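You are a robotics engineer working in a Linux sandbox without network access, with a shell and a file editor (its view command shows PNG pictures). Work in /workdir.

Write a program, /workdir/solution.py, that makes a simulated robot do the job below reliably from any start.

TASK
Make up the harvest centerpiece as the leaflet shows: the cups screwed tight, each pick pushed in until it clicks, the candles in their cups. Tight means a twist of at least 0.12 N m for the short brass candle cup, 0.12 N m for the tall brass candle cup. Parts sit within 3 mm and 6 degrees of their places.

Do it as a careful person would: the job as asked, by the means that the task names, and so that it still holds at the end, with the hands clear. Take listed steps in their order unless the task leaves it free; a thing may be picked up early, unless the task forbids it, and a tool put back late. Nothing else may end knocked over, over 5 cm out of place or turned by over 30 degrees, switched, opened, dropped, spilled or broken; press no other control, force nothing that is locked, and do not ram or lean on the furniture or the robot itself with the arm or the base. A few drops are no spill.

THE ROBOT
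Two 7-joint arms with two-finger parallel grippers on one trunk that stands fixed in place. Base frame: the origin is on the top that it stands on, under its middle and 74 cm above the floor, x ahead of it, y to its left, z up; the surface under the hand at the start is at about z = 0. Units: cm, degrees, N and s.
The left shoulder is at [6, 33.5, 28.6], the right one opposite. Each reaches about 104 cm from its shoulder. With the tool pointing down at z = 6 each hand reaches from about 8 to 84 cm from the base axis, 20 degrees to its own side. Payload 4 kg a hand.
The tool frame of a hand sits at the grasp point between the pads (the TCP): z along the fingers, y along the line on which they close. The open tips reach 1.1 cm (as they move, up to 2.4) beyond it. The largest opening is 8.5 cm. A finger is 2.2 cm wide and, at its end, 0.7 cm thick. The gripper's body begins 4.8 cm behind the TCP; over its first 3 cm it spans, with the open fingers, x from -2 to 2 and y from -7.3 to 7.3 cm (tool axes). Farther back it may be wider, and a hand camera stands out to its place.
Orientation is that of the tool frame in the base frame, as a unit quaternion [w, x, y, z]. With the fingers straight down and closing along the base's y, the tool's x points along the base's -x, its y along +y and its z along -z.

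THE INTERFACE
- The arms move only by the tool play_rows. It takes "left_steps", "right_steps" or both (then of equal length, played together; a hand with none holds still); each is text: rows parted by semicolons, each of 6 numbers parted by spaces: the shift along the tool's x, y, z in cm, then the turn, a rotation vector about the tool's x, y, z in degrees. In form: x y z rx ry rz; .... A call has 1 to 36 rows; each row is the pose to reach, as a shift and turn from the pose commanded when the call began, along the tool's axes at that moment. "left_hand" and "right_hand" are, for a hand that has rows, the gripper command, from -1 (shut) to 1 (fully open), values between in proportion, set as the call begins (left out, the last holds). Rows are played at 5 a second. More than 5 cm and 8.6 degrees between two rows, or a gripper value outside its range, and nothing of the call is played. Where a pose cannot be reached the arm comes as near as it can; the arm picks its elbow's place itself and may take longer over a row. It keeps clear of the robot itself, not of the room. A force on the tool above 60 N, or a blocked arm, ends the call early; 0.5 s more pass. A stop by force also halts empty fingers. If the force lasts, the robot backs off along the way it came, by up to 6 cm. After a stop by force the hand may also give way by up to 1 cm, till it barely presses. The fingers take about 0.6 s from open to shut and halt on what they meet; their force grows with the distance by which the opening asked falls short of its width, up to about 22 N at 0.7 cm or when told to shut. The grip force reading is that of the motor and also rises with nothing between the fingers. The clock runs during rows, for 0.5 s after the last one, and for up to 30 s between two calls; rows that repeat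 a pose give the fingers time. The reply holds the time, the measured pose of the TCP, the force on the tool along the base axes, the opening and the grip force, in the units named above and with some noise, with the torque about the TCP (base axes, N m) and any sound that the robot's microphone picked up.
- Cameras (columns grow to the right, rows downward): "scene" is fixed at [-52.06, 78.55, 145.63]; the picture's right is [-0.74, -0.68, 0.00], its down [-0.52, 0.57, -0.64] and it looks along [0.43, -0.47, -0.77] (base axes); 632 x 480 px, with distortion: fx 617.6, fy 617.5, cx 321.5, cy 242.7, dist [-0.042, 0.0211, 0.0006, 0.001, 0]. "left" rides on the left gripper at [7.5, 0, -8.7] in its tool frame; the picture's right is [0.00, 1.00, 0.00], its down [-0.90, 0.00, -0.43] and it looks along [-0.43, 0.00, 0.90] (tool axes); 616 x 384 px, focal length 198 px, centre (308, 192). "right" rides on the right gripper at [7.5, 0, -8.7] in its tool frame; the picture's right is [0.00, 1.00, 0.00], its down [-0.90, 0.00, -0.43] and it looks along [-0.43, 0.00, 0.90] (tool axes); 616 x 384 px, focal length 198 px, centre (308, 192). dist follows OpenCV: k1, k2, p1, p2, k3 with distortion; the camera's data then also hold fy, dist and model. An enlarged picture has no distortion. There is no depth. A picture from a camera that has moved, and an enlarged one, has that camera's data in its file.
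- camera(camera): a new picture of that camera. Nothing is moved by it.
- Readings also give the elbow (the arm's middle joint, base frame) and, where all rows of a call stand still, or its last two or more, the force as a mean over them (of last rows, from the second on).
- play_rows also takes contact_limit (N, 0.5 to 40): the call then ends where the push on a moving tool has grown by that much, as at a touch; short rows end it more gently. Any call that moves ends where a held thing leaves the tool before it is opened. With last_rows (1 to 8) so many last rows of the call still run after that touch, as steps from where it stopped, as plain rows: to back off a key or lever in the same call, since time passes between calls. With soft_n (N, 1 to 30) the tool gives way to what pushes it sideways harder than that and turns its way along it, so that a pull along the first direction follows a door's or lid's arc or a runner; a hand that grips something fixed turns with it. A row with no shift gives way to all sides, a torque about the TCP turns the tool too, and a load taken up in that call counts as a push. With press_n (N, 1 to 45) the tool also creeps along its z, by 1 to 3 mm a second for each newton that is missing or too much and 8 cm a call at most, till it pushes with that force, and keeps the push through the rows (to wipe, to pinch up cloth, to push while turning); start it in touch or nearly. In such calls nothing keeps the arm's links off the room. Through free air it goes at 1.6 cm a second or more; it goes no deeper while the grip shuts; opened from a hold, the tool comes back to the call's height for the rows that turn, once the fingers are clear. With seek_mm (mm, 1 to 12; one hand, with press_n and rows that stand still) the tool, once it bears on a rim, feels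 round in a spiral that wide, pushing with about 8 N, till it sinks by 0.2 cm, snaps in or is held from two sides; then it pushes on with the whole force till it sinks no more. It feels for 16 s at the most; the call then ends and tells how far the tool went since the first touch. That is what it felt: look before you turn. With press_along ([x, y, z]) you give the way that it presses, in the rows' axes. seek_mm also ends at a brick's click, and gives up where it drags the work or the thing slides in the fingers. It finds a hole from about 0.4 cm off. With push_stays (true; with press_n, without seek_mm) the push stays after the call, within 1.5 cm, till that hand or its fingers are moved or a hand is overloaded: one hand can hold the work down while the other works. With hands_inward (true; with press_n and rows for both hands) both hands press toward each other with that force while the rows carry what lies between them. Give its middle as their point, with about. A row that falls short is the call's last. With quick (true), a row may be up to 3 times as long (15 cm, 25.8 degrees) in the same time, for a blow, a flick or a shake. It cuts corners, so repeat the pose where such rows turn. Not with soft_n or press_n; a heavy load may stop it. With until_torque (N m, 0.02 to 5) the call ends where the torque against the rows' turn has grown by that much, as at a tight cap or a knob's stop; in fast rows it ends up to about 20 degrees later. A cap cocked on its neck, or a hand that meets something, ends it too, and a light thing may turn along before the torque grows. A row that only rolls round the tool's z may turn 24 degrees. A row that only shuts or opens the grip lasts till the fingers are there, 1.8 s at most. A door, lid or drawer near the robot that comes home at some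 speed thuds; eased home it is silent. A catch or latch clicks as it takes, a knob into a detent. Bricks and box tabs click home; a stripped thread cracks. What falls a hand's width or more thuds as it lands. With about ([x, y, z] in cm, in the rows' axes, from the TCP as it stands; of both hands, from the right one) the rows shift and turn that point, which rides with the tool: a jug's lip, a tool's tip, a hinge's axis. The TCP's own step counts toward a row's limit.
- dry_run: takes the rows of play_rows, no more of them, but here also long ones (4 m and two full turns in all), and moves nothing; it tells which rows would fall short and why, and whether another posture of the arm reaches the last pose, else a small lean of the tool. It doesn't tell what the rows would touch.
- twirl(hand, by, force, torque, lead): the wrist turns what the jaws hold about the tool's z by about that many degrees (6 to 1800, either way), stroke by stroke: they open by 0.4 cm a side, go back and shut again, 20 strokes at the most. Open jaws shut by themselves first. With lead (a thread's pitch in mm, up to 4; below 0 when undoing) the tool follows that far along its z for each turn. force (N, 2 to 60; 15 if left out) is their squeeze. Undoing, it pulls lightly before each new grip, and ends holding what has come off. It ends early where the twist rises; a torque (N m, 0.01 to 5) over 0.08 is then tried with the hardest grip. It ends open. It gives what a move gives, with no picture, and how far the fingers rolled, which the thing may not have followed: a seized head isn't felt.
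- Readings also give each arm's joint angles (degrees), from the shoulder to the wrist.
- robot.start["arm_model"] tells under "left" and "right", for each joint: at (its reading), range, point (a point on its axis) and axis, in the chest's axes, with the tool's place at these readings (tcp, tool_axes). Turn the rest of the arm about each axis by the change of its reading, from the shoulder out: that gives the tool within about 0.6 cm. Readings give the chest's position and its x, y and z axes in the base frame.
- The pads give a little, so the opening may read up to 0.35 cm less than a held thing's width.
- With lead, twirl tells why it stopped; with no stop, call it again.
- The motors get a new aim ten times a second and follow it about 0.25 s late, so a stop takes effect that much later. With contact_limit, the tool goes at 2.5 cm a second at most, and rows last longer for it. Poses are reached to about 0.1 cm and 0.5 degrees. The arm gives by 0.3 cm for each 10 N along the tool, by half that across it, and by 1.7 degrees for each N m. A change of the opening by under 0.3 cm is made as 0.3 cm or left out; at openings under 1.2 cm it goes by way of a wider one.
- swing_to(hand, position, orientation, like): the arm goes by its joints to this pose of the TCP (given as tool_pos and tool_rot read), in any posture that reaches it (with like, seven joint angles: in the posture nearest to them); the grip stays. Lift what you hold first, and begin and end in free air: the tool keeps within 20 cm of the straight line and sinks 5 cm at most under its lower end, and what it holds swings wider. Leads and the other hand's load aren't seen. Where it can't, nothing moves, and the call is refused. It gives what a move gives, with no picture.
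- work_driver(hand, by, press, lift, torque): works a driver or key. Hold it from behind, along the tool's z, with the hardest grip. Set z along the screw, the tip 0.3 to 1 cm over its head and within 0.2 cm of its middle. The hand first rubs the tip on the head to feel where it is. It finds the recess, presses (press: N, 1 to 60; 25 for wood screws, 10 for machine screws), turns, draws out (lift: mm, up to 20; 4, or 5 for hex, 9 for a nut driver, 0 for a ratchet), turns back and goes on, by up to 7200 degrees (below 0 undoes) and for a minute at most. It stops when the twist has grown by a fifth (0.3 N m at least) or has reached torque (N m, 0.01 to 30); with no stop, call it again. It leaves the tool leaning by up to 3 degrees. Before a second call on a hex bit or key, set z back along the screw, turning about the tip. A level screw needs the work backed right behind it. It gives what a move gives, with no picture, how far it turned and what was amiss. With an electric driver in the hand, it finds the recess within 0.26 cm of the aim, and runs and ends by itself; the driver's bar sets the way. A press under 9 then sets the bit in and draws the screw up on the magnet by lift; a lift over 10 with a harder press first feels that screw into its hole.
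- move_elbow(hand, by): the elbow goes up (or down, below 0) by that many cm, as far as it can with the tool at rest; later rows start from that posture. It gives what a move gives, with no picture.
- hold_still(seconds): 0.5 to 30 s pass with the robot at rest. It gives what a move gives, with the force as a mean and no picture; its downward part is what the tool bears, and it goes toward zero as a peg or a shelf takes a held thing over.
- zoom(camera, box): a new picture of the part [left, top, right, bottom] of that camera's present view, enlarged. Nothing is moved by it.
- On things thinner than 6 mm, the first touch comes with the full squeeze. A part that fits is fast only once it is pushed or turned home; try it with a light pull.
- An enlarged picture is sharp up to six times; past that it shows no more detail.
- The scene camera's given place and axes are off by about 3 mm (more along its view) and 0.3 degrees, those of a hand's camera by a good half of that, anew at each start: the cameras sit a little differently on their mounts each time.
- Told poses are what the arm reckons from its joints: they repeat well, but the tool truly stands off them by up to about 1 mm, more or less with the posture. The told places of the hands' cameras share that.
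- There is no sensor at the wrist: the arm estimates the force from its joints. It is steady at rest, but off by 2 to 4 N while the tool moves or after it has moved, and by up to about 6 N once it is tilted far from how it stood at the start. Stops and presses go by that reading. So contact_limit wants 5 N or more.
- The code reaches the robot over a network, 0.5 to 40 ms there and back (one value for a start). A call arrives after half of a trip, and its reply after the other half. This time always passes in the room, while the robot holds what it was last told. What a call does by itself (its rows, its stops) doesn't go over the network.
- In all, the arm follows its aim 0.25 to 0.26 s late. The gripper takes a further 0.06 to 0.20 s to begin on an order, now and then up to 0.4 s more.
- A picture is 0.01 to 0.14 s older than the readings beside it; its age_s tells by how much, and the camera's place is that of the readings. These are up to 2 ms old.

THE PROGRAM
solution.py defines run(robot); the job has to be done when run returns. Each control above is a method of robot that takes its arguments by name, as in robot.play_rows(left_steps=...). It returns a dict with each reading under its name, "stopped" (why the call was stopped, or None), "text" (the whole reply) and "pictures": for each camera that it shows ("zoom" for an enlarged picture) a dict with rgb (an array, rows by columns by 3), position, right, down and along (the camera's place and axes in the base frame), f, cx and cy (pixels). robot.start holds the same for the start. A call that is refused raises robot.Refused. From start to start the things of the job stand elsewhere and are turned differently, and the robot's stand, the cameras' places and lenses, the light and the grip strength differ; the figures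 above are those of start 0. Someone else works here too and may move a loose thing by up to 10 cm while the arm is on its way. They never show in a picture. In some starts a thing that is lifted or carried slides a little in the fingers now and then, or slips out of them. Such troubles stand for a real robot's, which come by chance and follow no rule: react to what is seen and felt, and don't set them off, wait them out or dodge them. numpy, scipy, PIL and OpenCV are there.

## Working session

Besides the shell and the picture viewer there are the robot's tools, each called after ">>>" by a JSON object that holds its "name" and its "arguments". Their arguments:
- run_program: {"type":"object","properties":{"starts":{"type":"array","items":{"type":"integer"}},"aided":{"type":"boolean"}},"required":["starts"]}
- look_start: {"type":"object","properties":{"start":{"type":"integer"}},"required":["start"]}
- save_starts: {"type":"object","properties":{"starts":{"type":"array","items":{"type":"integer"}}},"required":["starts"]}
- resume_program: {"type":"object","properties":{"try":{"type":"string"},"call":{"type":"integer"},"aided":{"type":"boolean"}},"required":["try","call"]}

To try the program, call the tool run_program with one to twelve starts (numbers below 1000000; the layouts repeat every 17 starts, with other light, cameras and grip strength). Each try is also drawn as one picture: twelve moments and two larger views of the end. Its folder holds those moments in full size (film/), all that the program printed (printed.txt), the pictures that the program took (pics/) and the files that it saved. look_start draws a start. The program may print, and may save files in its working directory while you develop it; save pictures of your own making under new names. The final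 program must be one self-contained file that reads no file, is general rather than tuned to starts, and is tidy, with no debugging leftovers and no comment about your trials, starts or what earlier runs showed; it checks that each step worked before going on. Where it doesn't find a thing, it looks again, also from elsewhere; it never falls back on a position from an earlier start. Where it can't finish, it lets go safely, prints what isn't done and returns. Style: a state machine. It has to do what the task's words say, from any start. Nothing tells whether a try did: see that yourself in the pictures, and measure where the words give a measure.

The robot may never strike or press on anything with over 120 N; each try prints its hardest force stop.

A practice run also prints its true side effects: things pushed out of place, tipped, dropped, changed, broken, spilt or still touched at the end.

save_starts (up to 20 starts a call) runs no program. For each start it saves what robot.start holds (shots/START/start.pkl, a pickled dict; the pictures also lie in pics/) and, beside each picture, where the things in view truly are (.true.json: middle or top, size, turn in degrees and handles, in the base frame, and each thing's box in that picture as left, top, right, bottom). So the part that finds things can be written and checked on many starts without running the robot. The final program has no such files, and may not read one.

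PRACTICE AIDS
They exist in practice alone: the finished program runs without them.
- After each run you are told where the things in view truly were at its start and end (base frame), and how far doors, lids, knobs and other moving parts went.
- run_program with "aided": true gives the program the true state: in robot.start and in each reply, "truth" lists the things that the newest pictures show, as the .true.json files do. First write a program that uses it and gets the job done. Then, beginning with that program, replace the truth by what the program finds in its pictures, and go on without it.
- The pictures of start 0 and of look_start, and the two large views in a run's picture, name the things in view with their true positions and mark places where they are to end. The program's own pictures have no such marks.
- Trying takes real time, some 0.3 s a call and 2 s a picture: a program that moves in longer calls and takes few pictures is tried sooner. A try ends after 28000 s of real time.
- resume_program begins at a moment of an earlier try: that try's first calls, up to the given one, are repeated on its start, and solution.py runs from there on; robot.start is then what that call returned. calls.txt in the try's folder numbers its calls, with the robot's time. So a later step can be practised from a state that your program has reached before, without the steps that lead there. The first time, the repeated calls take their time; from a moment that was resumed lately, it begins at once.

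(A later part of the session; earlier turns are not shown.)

```bash
cd /workdir && cat src/51_edges.py src/52_fixtures.py src/54_survey.py src/56_sight.py
```

```text
# ---------------------------------------------------------------- fitting outlines to pictures

def contour(part, camera):
    """The short stretches of a part's outline as seen from a point: starts, ends and outward directions."""
    heights, radii = part.kind.profile
    frame = upright_frame(part.axis)
    eye = (camera - part.foot) @ frame
    ring = spin(UP, np.degrees(np.arctan2(eye[1], eye[0])) + np.linspace(0, 360, 41))[:, :, 0]
    mesh = radii[:, None, None] * ring + heights[:, None, None] * UP
    normals = unit(np.cross(mesh[:-1, 1:] - mesh[1:, :-1], mesh[1:, 1:] - mesh[:-1, :-1]))
    facing = ((eye - mesh[:-1, :-1]) * normals).sum(axis=-1) > 0
    rising, level = facing[:, 1:] != facing[:, :-1], facing[1:] != facing[:-1]
    stretches = np.concatenate([
        [mesh[:-1, 1:-1][rising], mesh[1:, 1:-1][rising], (normals[:, 1:] + normals[:, :-1])[rising]],
        [mesh[1:-1, :-1][level], mesh[1:-1, 1:][level], (normals[1:] + normals[:-1])[level]]], axis=1)
    rays = stretches[:2].mean(axis=0) + np.geomspace(0.2, 8, 20)[:, None, None] * unit(eye - stretches[0])
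    solid = np.interp(rays[..., 2], *np.transpose(part.kind.outline), left=0, right=0)
    stretches = stretches[:, (np.linalg.norm(rays[..., :2], axis=-1) > solid - 0.03).all(axis=0)]
    for height, radius in part.kind.rings if eye[2] > part.kind.height else ():
        circle = radius * ring + height * UP
        outward = ring[1:] if radius > part.kind.radius - 0.1 else -ring[1:]
        stretches = np.concatenate([stretches, [circle[:-1], circle[1:], outward]], axis=1)
    return stretches @ frame.T + np.multiply.outer([1, 1, 0], part.foot)[:, None]


class Edges:
    """Places at which a view ought to show an edge with a colour on its inner side."""

    def __init__(self, view, stretches, colour, hiding, roughness=0.0):
        starts, ends, outward = stretches
        way = view.project(ends) - view.project(starts)
        seen = view.sees((starts + ends) / 2, hiding) & (np.linalg.norm(way, axis=1) > 1e-3)
        self.view, self.colour, self.roughness = view, colour, roughness
        self.points, way, outward = (starts + ends)[seen] / 2, way[seen], outward[seen]
        self.lengths = np.linalg.norm(way, axis=1) / view.scale(self.points)
        across = unit(way[:, ::-1] * [1, -1])
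        sense = ((view.project(self.points + 0.01 * outward) - view.project(self.points)) * across).sum(axis=1)
        self.across = across * np.sign(sense)[:, None]

    def evidence(self, points, width):
        """The contrast, and the step in the colour's share, across each edge if it lay at these points."""
        sigma = max(0.8, max(width, self.roughness) * self.view.scale(self.points.mean(axis=0)))
        image, pixels = self.view.softened(self.colour, sigma), self.view.project(points)
        inner, outer = (lookup(image, pixels + side * sigma * self.across) for side in (-1.3, 1.3))
        step = inner - outer
        return np.sqrt(np.linalg.norm(step[..., :3], axis=-1) / ((inner + outer)[..., 1] + 40)), step[..., 3]


def part_edges(views, part, hiding):
    found = []
    for view in views:
        stretches = contour(part, view.place)
        heights = (stretches[:2].mean(axis=0) - part.foot) @ part.axis
        for low, high, colour, roughness in part.kind.zones:
            zone = (heights > low - 0.01) & (heights < high)
            found.append(Edges(view, stretches[:, zone], colour, hiding, roughness))
    return [edges for edges in found if len(edges.points)]


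def settle(edges, pivot, axes, spread, coarse, fine):
    """The shift and the turn about a pivot that lay the edges best on their pictures.

    `spread` tells how far they are likely to be off along and about the axes.  Motions are sampled
    ever closer round the best one, while the edges are sharpened from `coarse` to `fine`.
    """
    basis = (np.kron(np.eye(2), axes) * spread).T[np.flatnonzero(spread)]
    dice, best, shape = np.random.default_rng(0), np.zeros(len(basis)), 1.3 * np.eye(len(basis))
    for width in [coarse, *np.geomspace(coarse, fine, 2 + len(basis)), fine, fine]:
        tries = best + np.vstack([0 * best, dice.normal(size=(50 * len(basis), len(basis))) @ shape])
        motions = tries @ basis
        turns = Rotation.from_rotvec(-motions[:, 3:], degrees=True).as_matrix()
        scores = -0.3 * np.log1p(tries ** 2).sum(axis=1)
        for e in edges:
            moved = (e.points - pivot) @ turns + pivot + motions[:, None, :3]
            scores += sum(e.evidence(moved, width)) @ e.lengths * (0.5 if e.roughness else 1)
        elite = tries[np.argsort(-scores)[:len(tries) // 8]]
        best = elite[0]
        shape = np.linalg.qr(np.vstack([(elite - best) / np.sqrt(len(elite)), 0.3 * shape]), mode="r")
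    return (best @ basis)[:3], Rotation.from_rotvec((best @ basis)[3:], degrees=True).as_matrix()


def match(edges, width=0.1):
    """The mean contrast and the mean colour step along the edges; both fade where little of them is seen."""
    length = sum(e.lengths.sum() for e in edges)
    return sum((np.array(e.evidence(e.points, width)) @ e.lengths for e in edges), np.zeros(2)) / max(length, 4)


def fit_part(views, part, hiding, spread, coarse, fine=0.03, axes=np.eye(3)):
    """The part, moved to where its outline fits the views best."""
    pivot = part.at(part.kind.grip)
    shift, turn = settle(part_edges(views, part, hiding), pivot, axes, spread, coarse, fine)
    return Part(part.kind, pivot + shift + turn @ (part.foot - pivot), turn @ part.axis)


# ---------------------------------------------------------------- finding the leaflet, the board and the holders

TABLE_XS, TABLE_YS = np.arange(-8, 56, 0.5), np.arange(-58, 72, 0.5)
EYELETS = np.array([(seat.u, seat.v, BOARD_TOP) for seat in SEATS if seat.kind.family == "pick"])


def find_leaflet(views):
    """The leaning plane on which the views agree best about a printed pattern."""
    prints = [np.clip(blur(view.shade, 1.5) - blur(view.shade, 5), -0.15, 0.15) for view in views]
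    face = plane(np.arange(-23, 21.1), np.arange(0.5, 30)) @ spin([1, 0, 0], 60).T - [0, LEAFLET_SIZE[1] / 2, 0]

    def agreement(pose):
        points = Leaflet(LEAFLET_SIZE, pose).point(face)
        values = np.array([view.sample(image, points) for view, image in zip(views, prints)])
        return (values.sum(axis=0) ** 2 - (values ** 2).sum(axis=0)).sum()

    for view, image in zip(views, prints):
        image *= view.clear()
    poses = [(x, y, turn) for x in np.arange(40, 62.0) for y in (-5, 10, 25) for turn in np.arange(-120, -59, 2.5)]
    x, y, turn = max(poses, key=agreement)
    poses = [np.array([x + dx, y, turn + dt]) + [*spin(UP, turn + dt)[:2, 0] * along, 0]
             for dx in (-0.6, 0, 0.6) for dt in (-1.5, 0, 1.5) for along in np.arange(-25, 25.0)]
    return Leaflet(LEAFLET_SIZE, max(poses, key=agreement))


def find_block(inside, around, size):
    """The rectangle of that size with most of one table map inside it and of another round it, and its score."""
    best = (None, -np.inf)
    reach = np.ceil(np.hypot(*size[:2]) / 2) + 2
    offsets = plane(*[np.arange(-reach, reach + 0.1, 0.5)] * 2)
    for turn in np.arange(-180, 0, min(50 / max(size[:2]), 15)):
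        beyond = (np.abs(offsets @ spin(UP, turn))[..., :2] - np.array(size[:2]) / 2).max(axis=-1)
        core, ring = np.clip(0.5 - beyond * 2, 0, 1), 1.0 * ((beyond > 0.4) & (beyond < 2))
        score = sum(cv2.filter2D(np.float32(image), -1, mask / mask.sum(), borderType=cv2.BORDER_CONSTANT)
                    for image, mask in ((inside, core), (around, ring))) - 1
        i, j = np.unravel_index(np.argmax(score), score.shape)
        if score[i, j] > best[1]:
            best = Block(size, np.array([TABLE_XS[i], TABLE_YS[j], turn])), score[i, j]
    return best


def hole_likeness(view, pixels_per_cm):
    """High where a small dark spot lies in a brighter ring."""
    return blur(view.shade, 0.55 * pixels_per_cm) - blur(view.shade, 0.17 * pixels_per_cm)


def turn_board(views, board):
    """Settle the rough board on its eyelets, which also tell its front from its back."""
    xs = np.arange(-21, 21, 0.15)
    grid = board.point(plane(xs, xs[70:-70], EYELETS[0, 2]))
    likeness = blend(views, [hole_likeness(view, view.scale(board.point([0, 0, 3]))) for view in views], grid)
    likeness = np.float32(np.minimum(likeness, 0.3))
    shifts = plane(np.arange(-2.5, 2.5, 0.12), np.arange(-1.5, 1.5, 0.12)).reshape(-1, 1, 3)
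    best = (-np.inf, None)
    for turn in np.add.outer([0, 180], np.arange(-4, 4.1, 0.5)).ravel():
        local = (shifts + EYELETS @ spin(UP, turn).T)[..., :2]
        scores = lookup(likeness, (local - [xs[0], xs[70]])[..., ::-1] / 0.15).mean(axis=1)
        k = np.argmax(scores)
        if scores[k] > best[0]:
            best = scores[k], np.array([*board.point(shifts[k, 0])[:2], board.pose[2] + turn])
    return Block(BOARD_SIZE, best[1])


def eyelet_pixels(view, board):
    """The eyelets that the view shows, with the pixel at the middle of each hole."""
    found = []
    offsets = plane(*[np.arange(-1.2, 1.21, 0.04)] * 2)
    for local in EYELETS[view.sees(board.point(EYELETS))]:
        points = board.point(local + offsets)
        patch = view.sample(view.shade, points)
        likeness = (blur(patch, 12) - blur(patch, 4)) * (np.linalg.norm(offsets, axis=-1) < 0.75)
        peak = np.unravel_index(np.argmax(likeness), patch.shape)
        middle = offsets[peak]
        for _ in range(3):
            radius = np.linalg.norm(offsets - middle, axis=-1)
            dark, ring = patch[radius < 0.15].mean(), np.percentile(patch[(radius > 0.45) & (radius < 0.6)], 20)
            weight = np.clip((ring - patch) / max(ring - dark, 0.05) * 2.5 - 0.75, 0, 1) * (radius < 0.52)
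            middle = np.tensordot(weight, offsets, 2) / max(weight.sum(), 1e-6)
        if ring - dark > 0.3:
            found.append((local, view.project(board.point(local + middle))))
    return found


def calibrate_eye(eye, views, board):
    """Fit the camera's mounting and the board's pose to the eyelets seen with the hand rolled different ways."""
    sightings = [(view, local, pixel) for view in views for local, pixel in eyelet_pixels(view, board)]
    if len(sightings) < 10:
        raise Trouble("the board's eyelets are not seen")

    def misses(values):
        board.pose, eye.error = values[:3], values[3:]
        pixels = np.array([view.project(board.point(local)) - pixel for view, local, pixel in sightings])
        return np.r_[pixels.ravel() / 0.3, eye.error / 0.2]

    fit = least_squares(misses, np.r_[board.pose, np.zeros(6)], loss="soft_l1", f_scale=1.5, diff_step=1e-5)
    if np.median(np.abs(misses(fit.x)[:-6])) > 2:
        eye.error = np.zeros(6)
        raise Trouble("the eyelets do not fit the board")
    eye.calibrated = True


# ---------------------------------------------------------------- finding everything on the table

class Survey:
    """Reads the scene from views that were taken high over the table from several places."""

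    def __init__(self, views, scene):
        self.views, self.scene = views, scene
        self.close = [view for view in views if view.f > 1.5 * view.eye.f]
        if scene.leaflet is None:
            scene.leaflet = find_leaflet([view for view in views if view not in self.close])
        self.seen = np.array([view.sees(plane(TABLE_XS, TABLE_YS, 2.8), scene.leaflet.screen()) for view in views])
        self.count = self.seen.sum(axis=0)

    def map(self, colour, height):
        """How much of the colour the views show at that height over each point of the table."""
        shares = [view.share(colour) for view in self.views]
        return blend(self.views, shares, plane(TABLE_XS, TABLE_YS, height), self.seen)

    def find_blocks(self):
        scene = self.scene
        grey, wood = self.map("grey", 2.8), self.map("wood", 2.8)
        coloured, grey = (1 - grey) * (self.count > 0), np.where(self.count > 0, grey, 0.5)
        board, score = find_block(coloured - 0.7 * wood, grey, BOARD_SIZE)
        if score < 0.4:
            raise Trouble("the board is not seen")
        if scene.board is not None:
            board.pose[2] += 180 * np.round((scene.board.pose[2] - board.pose[2]) / 180)
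        if scene.board is None or (np.abs(board.pose - scene.board.pose) > [1.2, 1.2, 3]).any():
            scene.board = board
        free = board.space().distance(plane(TABLE_XS, TABLE_YS)) > 0
        for family, (size, _) in HOLDERS.items():
            holder, score = find_block((wood + coloured) / 2 * free, grey, size)
            if score > 0.35:
                scene.holders[family] = holder
                free &= holder.space().distance(plane(TABLE_XS, TABLE_YS)) > 0

    def shows(self, part):
        """How much of its colour the views show where the part's body would be."""
        points = part.at(np.linspace(*part.kind.body, 8)[1:-1])
        return blend(self.views, [view.share(part.kind.colour) for view in self.views], points).mean()

    def blobs(self, kind, height, size):
        """The likeliest places at that height for something of the kind's colour and of that size."""
        points = plane(TABLE_XS, TABLE_YS, height)
        share = self.map(kind.colour, height) * self.count / (self.count + 1)
        share *= self.scene.space().distance(points) > 0
        for _ in range(5):
            block, score = find_block(share, 1 - share, (*size, height))
            if score < 0.25:
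                return
            share *= block.space().distance(points) > 1
            yield block

    def standing(self, kind):
        """Guesses at where parts of a kind stand, each with how well it fits."""
        for slot in self.scene.slots(kind.family):
            yield self.shows(Part(kind, slot.foot)), Part(kind, slot.foot)
        if kind.family == "cup":
            for blob in self.blobs(kind, 2.5, (3, 3)):
                yield self.fitted(Part(kind, blob.point([0, 0, 0])), (0.7, 0.7, 0, 0, 0, 0))

    def lying(self, kind):
        """Guesses at where parts of a kind lie, on the table or on a block."""
        low, high = kind.body
        for level in (0, BOARD_TOP):
            for blob in self.blobs(kind, level + kind.radius, (high - low, 2 * kind.radius)):
                middle = blob.point([0, 0, blob.size[2]])
                turns = np.arange(0, 360, 180 if kind.family == "candle" else 45)
                axes = unit(spin(UP, blob.pose[2] + turns) @ [1, 0, 0.2 if kind.family == "pick" else 0])
                parts = [Part(kind, middle - axis * (low + high) / 2, axis) for axis in axes]
                part = max((self.fitted(part, (0.7, 0.7, 0.3, 8, 8, 12)) for part in parts), key=lambda f: f[0])[1]
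                yield self.fitted(part, (0.4, 0.4, 0.3, 4, 4, 5))

    def fitted(self, part, spread):
        hiding = self.scene.screens()
        part = fit_part(self.views, part, hiding, spread, 0.5, 0.15)
        return match(part_edges(self.views, part, hiding), 0.15).sum(), part

    def find_parts(self, in_hand):
        """Check the seats, then find the parts that are neither seated nor in a hand, the surest first."""
        scene = self.scene
        scene.seated = [seat for seat in scene.seated if self.shows(scene.placed(seat)) > 0.35]
        scene.loose = []
        missing = Counter(seat.kind for seat in SEATS if seat not in scene.seated) - Counter(in_hand)
        for guesses, enough in ((self.standing, 0.55), (self.lying, 0.55)):
            for score, part in sorted((g for kind in +missing for g in guesses(kind)), key=lambda g: -g[0]):
                middle = part.at(np.mean(part.kind.body))
                apart = all(other.screen().distance(middle) > 0.5 for other in scene.loose)
                if score > enough and missing[part.kind] > 0 and apart:
                    scene.loose.append(part)
                    missing[part.kind] -= 1


# ---------------------------------------------------------------- looking, for each step of the job

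SLIDE = np.array([0.2, 0.05, 0.35, 0.5, 1.5, 0])    # likely shifts and turns of a part between the fingers


class Sight:
    """Takes pictures with the hand cameras and keeps the scene up to date with them."""

    def __init__(self, arms, scene):
        self.scene = scene
        self.eyes = {arm: Eye(arm, other) for arm, other in zip(arms, arms[::-1])}

    def overview(self, arm):
        eye = self.eyes[arm]
        return [eye.picture(), eye.zoom(eye.size * [0.5, 0.4], 0.5)]

    def read_table(self, views, in_hand):
        for eye in self.eyes.values():
            if eye.grey is None:
                eye.balance([view for view in views if view.eye is eye])
        survey = Survey(views, self.scene)
        survey.find_blocks()
        survey.find_parts(in_hand)

    def calibrated(self, arm):
        return self.eyes[arm].calibrated

    def board_view(self, arm):
        return self.eyes[arm].look_at(self.scene.board.point(EYELETS), 3)

    def calibrate(self, arm, views):
        self.scene.board = turn_board(views, self.scene.board)
        calibrate_eye(self.eyes[arm], views, self.scene.board)

    def view_of(self, arm, part, margin):
        return self.eyes[arm].look_at(part.at([0.5, part.kind.height - 0.5]), margin)

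    def locate(self, arm, part):
        """Measure from close by where a loose part is."""
        views, hiding = [self.view_of(arm, part, 3.5)], self.scene.screens(part)
        spread = (0.6, 0.6, 0, 0, 0, 0) if part.upright else (0.5, 0.5, 0.2, 3, 3, 6)
        found = fit_part(views, part, hiding, spread, 0.25)
        if match(part_edges(views, found, hiding))[1] < 0.25:
            raise Trouble(f"the {part.kind.name} is no longer where it was")
        part.foot, part.axis = found.foot, found.axis

    def held(self, arm, hold):
        """Measure how a part now lies in the fingers."""
        part = hold.part(arm.place, arm.axes)
        views, hiding = [self.view_of(arm, part, 2)], self.scene.screens()
        across = unit(np.cross(arm.axes[:, 1], part.axis))
        axes = np.column_stack([across, np.cross(part.axis, across), part.axis])
        near = fit_part(views, part, hiding, SLIDE, 0.15, axes=axes)
        far = fit_part(views, part, hiding, SLIDE * [3, 2, 3, 8, 5, 0], 0.4, axes=axes)
        near_match, far_match = (match(part_edges(views, found, hiding), 0.05) for found in (near, far))
        if max(near_match[1], far_match[1]) < 0.08:
            raise Trouble(f"the {hold.kind.name} is not seen in the fingers")
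        return Hold.of(far if far_match.sum() > 1.15 * near_match.sum() else near, arm.place, arm.axes)

    def measure_board(self, arm, seat, hold):
        """Settle the board on its empty eyelets and its cups round a seat."""
        scene, board = self.scene, self.scene.board
        mouth = board.point([seat.u, seat.v, seat.mouth])
        views = [self.eyes[arm].look_at(mouth, 7)]
        in_hand = hold.part(arm.place, arm.axes).screen()

        def marks():
            edges = []
            for other in SEATS:
                if other.kind.family == "cup" and other in scene.seated:
                    edges += part_edges(views, scene.placed(other), scene.screens(other) + in_hand)
                elif other.kind.family == "pick" and other not in scene.seated:
                    eyelet = Part(EYELET, board.point([other.u, other.v, BOARD_TOP]))
                    edges += part_edges(views, eyelet, scene.screens() + in_hand)
            return edges

        before = board.pose
        shift, turn = settle(marks(), mouth, np.eye(3), (0.3, 0.3, 0, 0, 0, 1), 0.15, 0.03)
        middle = mouth + shift + turn @ (board.point([0, 0, 0]) - mouth)
        board.pose = np.array([*middle[:2], before[2] + Rotation.from_matrix(turn).as_rotvec(degrees=True)[2]])
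        if match(marks(), 0.05)[0] < 0.3:
            board.pose = before
            raise Trouble("the board is no longer where it was")

    def confirm(self, arm, seat):
        """Make sure that a part stands in its seat, upright and all the way down."""
        part = self.scene.placed(seat)
        views, hiding = [self.view_of(arm, part, 3)], self.scene.screens(seat)
        found = fit_part(views, part, hiding, (0.06, 0.06, 0.3, 1, 1, 0), 0.15)
        if match(part_edges(views, found, hiding))[1] < 0.12:
            raise Trouble(f"the {seat.kind.name} is not seen in its seat")
        if found.foot[2] > seat.floor + 0.35 or angle_between(found.axis, UP) > 6:
            raise Trouble(f"the {seat.kind.name} does not sit right")
```

```bash
cd /workdir && cat src/60_plan.py src/80_job.py
```

```text
# ---------------------------------------------------------------- choosing how to take and place a part

PARKED = np.array([0, -15, 0, 60, 0, 100, 0.0])
HEADINGS = np.arange(-180, 180, 10.0)
LEANS = {"cup": {0: 0}, "pick": {20: 0, 15: 0.2, 25: 0.3, 30: 0.8, 35: 1.2, 42: 3, 8: 3},
         "candle": {10: 0, 0: 0.3, 18: 0.3, 25: 1, 32: 3}}
HANDOVER_LEANS = {0: 0, 12: 0.5, -12: 0.8, 22: 1, -22: 1.5, 32: 3}
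LYING_LEANS = {45: 0, 52: 0.2, 60: 0.8, 68: 2}
OPEN_BY, HOVER = 2.0, 1.8
CRAMPED, DETOUR = 5.5, 2.0


@dataclass
class Hold:
    """Where a part lies in the tool frame."""
    kind: Kind
    foot: np.ndarray
    axis: np.ndarray

    @classmethod
    def of(cls, part, place, axes):
        return cls(part.kind, axes.T @ (part.foot - place), axes.T @ part.axis)

    def part(self, place, axes):
        return Part(self.kind, place + axes @ self.foot, axes @ self.axis)

    def standing(self, foot, axes):
        """The tool poses nearest to the given axes that stand the part upright on `foot`."""
        lean = upright_frame(np.reshape(axes, (-1, 3, 3))[0] @ self.axis).T
        level = np.reshape(axes, (-1, 3, 3))[0]
        axes = axes @ level.T @ lean @ level
        return foot - axes @ self.foot, axes


@dataclass
class Stance:
    """A tool pose at a part or a seat, and the posture at the top of the straight way down to it."""
    cost: float
    place: np.ndarray = None
    axes: np.ndarray = None
    rise: float = 0.0
    posture: np.ndarray = None


@dataclass
class Plan:
    cost: float
    arm: Arm = None
    part: Part = None
    take: Stance = None
    seat: Seat = None
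    spot: np.ndarray = None     # a place on the table, where the part can't go straight to its seat


def best_stance(arm, places, axes, space, opening, rise, sweep=0):
    """Of the tool poses, the one with the most room for the joints and round the arm, there and above."""
    cost = np.zeros(len(places))
    for height in (0, rise / 2, rise):
        q, room = arm.chain.inverse(places + height * UP, axes)
        gaps = clearances(arm.chain, q, space, opening)
        cost += np.exp(-np.maximum(gaps, 0)).sum(axis=1) / 3 + 5 * np.exp(-np.maximum(room, 0) / 6)
        cost[(room < 1.5) | (gaps.min(axis=1) < 0.1)] = np.inf
        if sweep and height == 0:
            for roll in (-sweep, -sweep / 2, sweep / 2, sweep):
                rolled = q + [0, 0, 0, 0, 0, 0, roll]
                cost += np.exp(-clearances(arm.chain, rolled, space, opening).min(axis=1).clip(-2, 9))
                cost += 2 * (np.abs(rolled[:, 6]) > 172)
        if np.isinf(cost).all():
            return Stance(np.inf)
    cost += np.abs(q[:, 6] - arm.joints[6]) / 300
    k = np.argmin(cost)
    return Stance(cost[k], places[k], axes[k], rise, q[k])


class Planner:
    """Picks the arm, the heading and the lean, with the other arm taken to be parked."""

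    def __init__(self, arms, scene):
        self.arms, self.scene = arms, scene

    def space(self, arm, without=None):
        other = next(a for a in self.arms if a is not arm)
        return self.scene.space(without) + body(other.chain, PARKED)

    def grasps(self, part, lean):
        """Tool poses that hold the part at this lean: all round a standing one, from above a lying one."""
        kind = part.kind
        if part.upright:
            axes = upright_frame(part.axis) @ attitude(HEADINGS, lean)
            return np.tile(part.at(kind.grip), (len(axes), 1)), axes
        across = unit(np.cross(UP, part.axis))
        over = np.cross(part.axis, across)
        axes = np.column_stack([-over, across, part.axis]) @ attitude(0, lean)
        grip = part.at(kind.lying_grip)
        tip = finger_reach(kind.width) * -axes[2, 2] + 1.15 * abs(axes[2, 0])
        back = max(0, (tip + 0.25 - grip[2]) / -axes[2, 2])
        return (grip - back * axes[:, 2])[None], axes[None]

    def taking(self, arm, part, lean):
        kind = part.kind
        places, axes = self.grasps(part, lean)
        top = part.balls()[:, 2].max() + 0.8
        rise = max(top - places[0, 2] + 3.6, 4.5)
        return best_stance(arm, places, axes, self.space(arm, part), kind.width + OPEN_BY, rise)

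    def placing(self, arm, hold, foot, mouth, without=None, screwed=False):
        """The stance that stands a held part on `foot`, coming down from above the seat's mouth."""
        kind = hold.kind
        lean = np.degrees(np.arctan2(-hold.axis[0], -hold.axis[2]))
        places, axes = hold.standing(foot, attitude(HEADINGS, lean))
        rise = max(mouth + HOVER - foot[2], foot[2] + kind.height - places[0, 2] + 3.0)
        return best_stance(arm, places, axes, self.space(arm, without), kind.width + 1.5, rise, 100 * screwed)

    def seating(self, arm, hold, seat, without=None):
        foot = self.scene.seat_point(seat, seat.floor)
        return self.placing(arm, hold, foot, seat.mouth, without, screwed=seat.kind.family == "cup")

    def direct(self, part, seat):
        best = Plan(np.inf)
        if not part.upright and part.kind.family == "cup":
            return best
        for arm in self.arms:
            for lean, dislike in (LEANS[part.kind.family] if part.upright else LYING_LEANS).items():
                take = self.taking(arm, part, lean)
                if take.cost + dislike < best.cost:
                    put = self.seating(arm, Hold.of(part, take.place, take.axes), seat, part)
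                    if take.cost + dislike + put.cost < best.cost:
                        best = Plan(take.cost + dislike + put.cost, arm, part, take, seat)
        return best

    def free_spots(self, part):
        """Places on the table between the arms with room round them, the roomiest first."""
        grid = np.array([(x, y, 0.0) for x in np.arange(8, 40, 2.0) for y in np.arange(-22, 23, 2.0)])
        space = self.scene.space(part)
        room = Space(space.rods, space.boxes).distance(grid + 2 * UP)
        reach = np.min([np.linalg.norm((grid - arm.chain.shoulder)[:, :2], axis=1) for arm in self.arms], axis=0)
        worth = np.minimum(room, 9) + np.minimum(reach, 29) / 2 - np.linalg.norm(grid - part.foot, axis=1) / 12
        spots = []
        for k in np.argsort(-worth):
            if room[k] > 4 and len(spots) < 8 and all(np.linalg.norm(grid[k] - s) > 4.5 for s in spots):
                spots.append(grid[k])
        return spots

    def by_the_table(self, part, seat):
        """Stand a cup somewhere else, from where an arm can take it straight to its stud."""
        best = Plan(np.inf)
        takes = [(arm, self.taking(arm, part, lean), dislike) for arm in self.arms
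                 for lean, dislike in (HANDOVER_LEANS if part.upright else LYING_LEANS).items()]
        takes = sorted((t for t in takes if np.isfinite(t[1].cost)), key=lambda t: t[1].cost + t[2])[:4]
        pose = part.foot, part.axis
        for spot in self.free_spots(part) if takes else ():
            part.foot, part.axis = spot, UP
            onward = self.direct(part, seat).cost + DETOUR
            part.foot, part.axis = pose
            for arm, take, dislike in takes:
                if onward + take.cost + dislike < best.cost:
                    put = self.placing(arm, Hold.of(part, take.place, take.axes), spot, 0, part)
                    if onward + take.cost + dislike + put.cost < best.cost:
                        best = Plan(onward + take.cost + dislike + put.cost, arm, part, take, seat, spot)
        return best

    def choose(self, seats):
        """The easiest way to fill one of the seats."""
        pairs = [(part, seat) for seat in seats for part in self.scene.loose if part.kind is seat.kind]
        plans = [Plan(np.inf)] + [self.direct(part, seat) for part, seat in pairs]
        if all(plan.cost > CRAMPED for plan in plans):
            plans += [self.by_the_table(part, seat) for part, seat in pairs if part.kind.family == "cup"]
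        return min(plans, key=lambda plan: plan.cost)


# ---------------------------------------------------------------- the state machine

class State(Enum):
    SURVEY = auto()
    CHOOSE = auto()
    APPROACH = auto()
    GRASP = auto()
    CARRY = auto()
    AIM = auto()
    SET_DOWN = auto()
    SCREW = auto()
    CLICK = auto()
    STAND = auto()
    RELEASE = auto()
    CHECK = auto()
    RECOVER = auto()
    FINISH = auto()


# Places, headings and leans from which the hand cameras together see the whole table.
LOOKOUTS = {"left": (((24, 50, 35), 170, 0), ((36, 26, 38), -170, -30), ((26, 20, 35), -120, 0)),
            "right": (((24, 2, 35), 150, 0), ((36, -14, 38), -170, -30), ((24, -22, 35), -150, 0))}
TWIST = 0.22
MOST_TROUBLES = 4


class Job:
    """Each state is a method that does one step, checks it and names the next state."""

    def __init__(self, robot):
        readings = dict(robot.start)
        self.arms = [Arm(robot, side, readings) for side in ("left", "right")]
        self.scene = Scene()
        self.planner = Planner(self.arms, self.scene)
        self.sight = Sight(self.arms, self.scene)
        self.plan, self.hold, self.put = None, None, None
        self.troubles = Counter()

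    def run(self):
        state = State.SURVEY
        while state is not None:
            try:
                state = getattr(self, state.name.lower())()
            except Trouble as trouble:
                print(f"{state.name.lower()}: {trouble}")
                self.troubles[self.plan and self.plan.seat] += 1
                state = None if state is State.FINISH else State.FINISH if self.troubles[None] > 3 else State.RECOVER

    @property
    def arm(self):
        return self.plan.arm

    def other(self, arm):
        return next(a for a in self.arms if a is not arm)

    def space(self, arm):
        return self.scene.space() + body(self.other(arm).chain, self.other(arm).joints)

    def park(self, arm):
        goal = np.append(PARKED[:6], np.clip(arm.joints[6], -120, 120))
        if np.abs(goal - arm.joints).max() > 3:
            arm.swing(goal, self.space(arm))

    def reach(self, arm, stance):
        """Bring the hand to the top of a stance's way down."""
        self.park(self.other(arm))
        arm.swing(stance.posture, self.space(arm))
        arm.go(stance.place + stance.rise * UP, stance.axes)

    def held_foot(self):
        return self.hold.part(self.arm.place, self.arm.axes).foot

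    def take_hold(self, hold):
        self.hold = hold
        self.arm.load = [tuple(ball) for ball in Part(hold.kind, hold.foot, hold.axis).balls()]

    def open_seats(self):
        """The seats of the earliest leaflet picture that is not yet done."""
        empty = [s for s in SEATS if s not in self.scene.seated and self.troubles[s] < MOST_TROUBLES]
        cups = [s.u for s in self.scene.seated if s.kind.family == "cup"]
        empty = [s for s in empty if s.kind.family != "candle" or s.u in cups]
        return [s for s in empty if s.stage == empty[0].stage]

    def survey(self):
        """Look over the whole table with both hand cameras."""
        views = []
        if self.scene.board is None:
            for arm in self.arms:
                arm.go(np.append(arm.place[:2], max(arm.place[2], 34)), within=2, step=4)
        for arm in self.arms:
            self.park(self.other(arm))
            if arm.opening < 8:
                arm.fingers(8.5)
            for place, heading, lean in LOOKOUTS[arm.side]:
                arm.swing(arm.chain.inverse(place, attitude(heading, lean))[0][0], self.space(arm))
                views += self.sight.overview(arm)
        self.sight.read_table(views)
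        for arm in self.arms[::-1]:
            if not self.sight.calibrated(arm):
                self.calibrate(arm)
        return State.CHOOSE

    def calibrate(self, arm):
        """Roll the camera round over the board to learn how it sits on the hand."""
        self.park(self.other(arm))
        spots = self.scene.board.point([(u, v, 21) for u in (0, -4, 4, 8) for v in (0, 4)])
        postures = [arm.chain.inverse(spot, attitude(0))[0][0] for spot in spots]
        rolls = [np.array([np.append(q[:6], roll) for roll in (-100, 0, 100)]) for q in postures]
        rolls = max(rolls, key=lambda q: min(arm.gaps(q, self.space(arm)).min(), 3, (143 - q[0, 3]) / 2))
        views = []
        for posture in sorted(rolls, key=lambda q: -q[6] * arm.joints[6]):
            arm.swing(posture, self.space(arm))
            views.append(self.sight.board_view(arm))
        self.sight.calibrate(arm, views)

    def choose(self):
        seats = self.open_seats()
        if not seats:
            return State.FINISH
        self.plan = self.planner.choose(seats)
        if np.isinf(self.plan.cost):
            self.plan.seat = seats[0]
            raise Trouble(f"no {seats[0].kind.name} is seen within reach")
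        return State.APPROACH

    def approach(self):
        """Hover over the part and measure where it is now."""
        part, take = self.plan.part, self.plan.take
        self.arm.fingers(part.kind.width + OPEN_BY)
        self.reach(self.arm, take)
        expected = part.at(part.kind.grip)
        self.sight.locate(self.arm, part)
        shift = part.at(part.kind.grip) - expected
        if np.linalg.norm(shift) > 0.8:
            return State.CHOOSE
        take.place = take.place + shift
        return State.GRASP

    def grasp(self):
        arm, part, take = self.arm, self.plan.part, self.plan.take
        arm.go(take.place + take.rise * UP, take.axes, within=0.1)
        arm.go(take.place, take.axes, within=0.06, step=0.5, contact_limit=12)
        arm.fingers(0)
        if abs(arm.opening - part.kind.width) > 0.6:
            raise Trouble(f"the fingers did not close on the {part.kind.name}")
        hold = Hold.of(part, arm.place, arm.axes)
        hold.foot[1] = 0
        self.scene.loose.remove(part)
        self.take_hold(hold)
        self.sight.held(arm, hold)
        arm.go(take.place + take.rise * UP, take.axes, within=0.5, step=1)
        self.take_hold(self.sight.held(arm, hold))
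        return State.CARRY

    def goal(self):
        """Where the held part's foot is to end, and the height of the mouth that it has to pass."""
        seat = self.plan.seat
        if self.plan.spot is not None:
            return self.plan.spot, 0.0
        return self.scene.seat_point(seat, seat.floor), seat.mouth

    def carry(self):
        screwed = self.plan.spot is None and self.hold.kind.family == "cup"
        self.put = self.planner.placing(self.arm, self.hold, *self.goal(), screwed=screwed)
        if np.isinf(self.put.cost):
            raise Trouble(f"the {self.hold.kind.name} can't be placed as it is held")
        self.reach(self.arm, self.put)
        return State.AIM

    def aim(self):
        """Measure the seat and the held part, and line them up."""
        arm = self.arm
        if self.plan.spot is None:
            self.sight.measure_board(arm, self.plan.seat)
        self.take_hold(self.sight.held(arm, self.hold))
        foot, mouth = self.goal()
        place, axes = self.hold.standing(foot, arm.axes)
        self.put.place, self.put.axes = place, axes
        arm.go(place + (mouth + 0.5 - foot[2]) * UP, axes, within=0.04, step=0.6)
        if self.plan.spot is not None:
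            return State.SET_DOWN
        return {"cup": State.SCREW, "pick": State.CLICK, "candle": State.STAND}[self.hold.kind.family]

    def press(self, force, **options):
        return self.arm.move(rest=6, press_n=force, press_along=list(self.arm.axes.T @ -UP), **options)

    def lower(self, height):
        """Lower the held part till its foot is at that height; feel round if it stops on a rim."""
        for _ in range(2):
            self.arm.move(self.put.place + (height - 0.15 - self.goal()[0][2]) * UP, self.put.axes,
                          step=0.3, contact_limit=7)
            if self.held_foot()[2] < height + 0.2:
                return
        self.press(8, seek_mm=5)
        if self.held_foot()[2] > height + 0.25:
            raise Trouble(f"the {self.hold.kind.name} does not go into its seat")

    def set_down(self):
        self.lower(0.0)
        self.scene.loose.append(Part(self.hold.kind, self.held_foot() * [1, 1, 0]))
        return State.RELEASE

    def screw(self):
        """Set the cup on its stud and turn it till the twist rises, then try the twist once more."""
        arm, rolled = self.arm, 0.0
        self.lower(self.plan.seat.floor + THREAD)
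        self.press(5)
        for _ in range(5):
            reply = arm.call("twirl", hand=arm.side, by=1300, force=20, torque=TWIST, lead=PITCH)
            turn = abs(reply["fingers rolled"])
            rolled += turn
            if "twist" in (reply["stopped"] or "") and turn < 45 and rolled > 0.8 * 360 * THREAD * 10 / PITCH:
                return State.RELEASE
            if rolled > 2000:
                break
        raise Trouble(f"the {self.hold.kind.name} does not come tight")

    def click(self):
        """Push the pick in, harder and harder, till it is heard to click."""
        self.arm.heard = ""
        self.lower(self.plan.seat.floor + 0.7)
        for force in (10, 15, 19, 23):
            if "snap" not in self.arm.heard:
                self.press(force)
        if "snap" not in self.arm.heard:
            raise Trouble(f"the {self.hold.kind.name} does not click")
        self.press(9)
        return State.RELEASE

    def stand(self):
        self.lower(self.plan.seat.floor)
        self.press(6)
        return State.RELEASE

    def release(self):
        arm = self.arm
        arm.fingers(self.hold.kind.width + 1.5)
        self.hold, arm.load = None, ()
        if self.plan.spot is None:
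            self.scene.seated.append(self.plan.seat)
        arm.go(arm.place + self.put.rise * UP, within=0.5, step=1)
        return State.CHECK

    def check(self):
        if self.plan.spot is None:
            self.sight.confirm(self.arm, self.plan.seat)
        else:
            self.sight.locate(self.arm, self.scene.loose[-1])
        return State.CHOOSE

    def recover(self):
        for arm in self.arms:
            if arm.place[2] < 20:
                arm.fingers(min(arm.opening + 1.5, 8.5))
                arm.load = ()
                arm.move(arm.place + 6 * UP, step=1)
            arm.load = ()
        self.hold = None
        return State.SURVEY

    def finish(self):
        for arm in self.arms:
            self.park(arm)
        missing = [seat.kind.name for seat in SEATS if seat not in self.scene.seated]
        print("not done: " + ", ".join(missing) if missing else "the centerpiece is done")


def run(robot):
    Job(robot).run()
```

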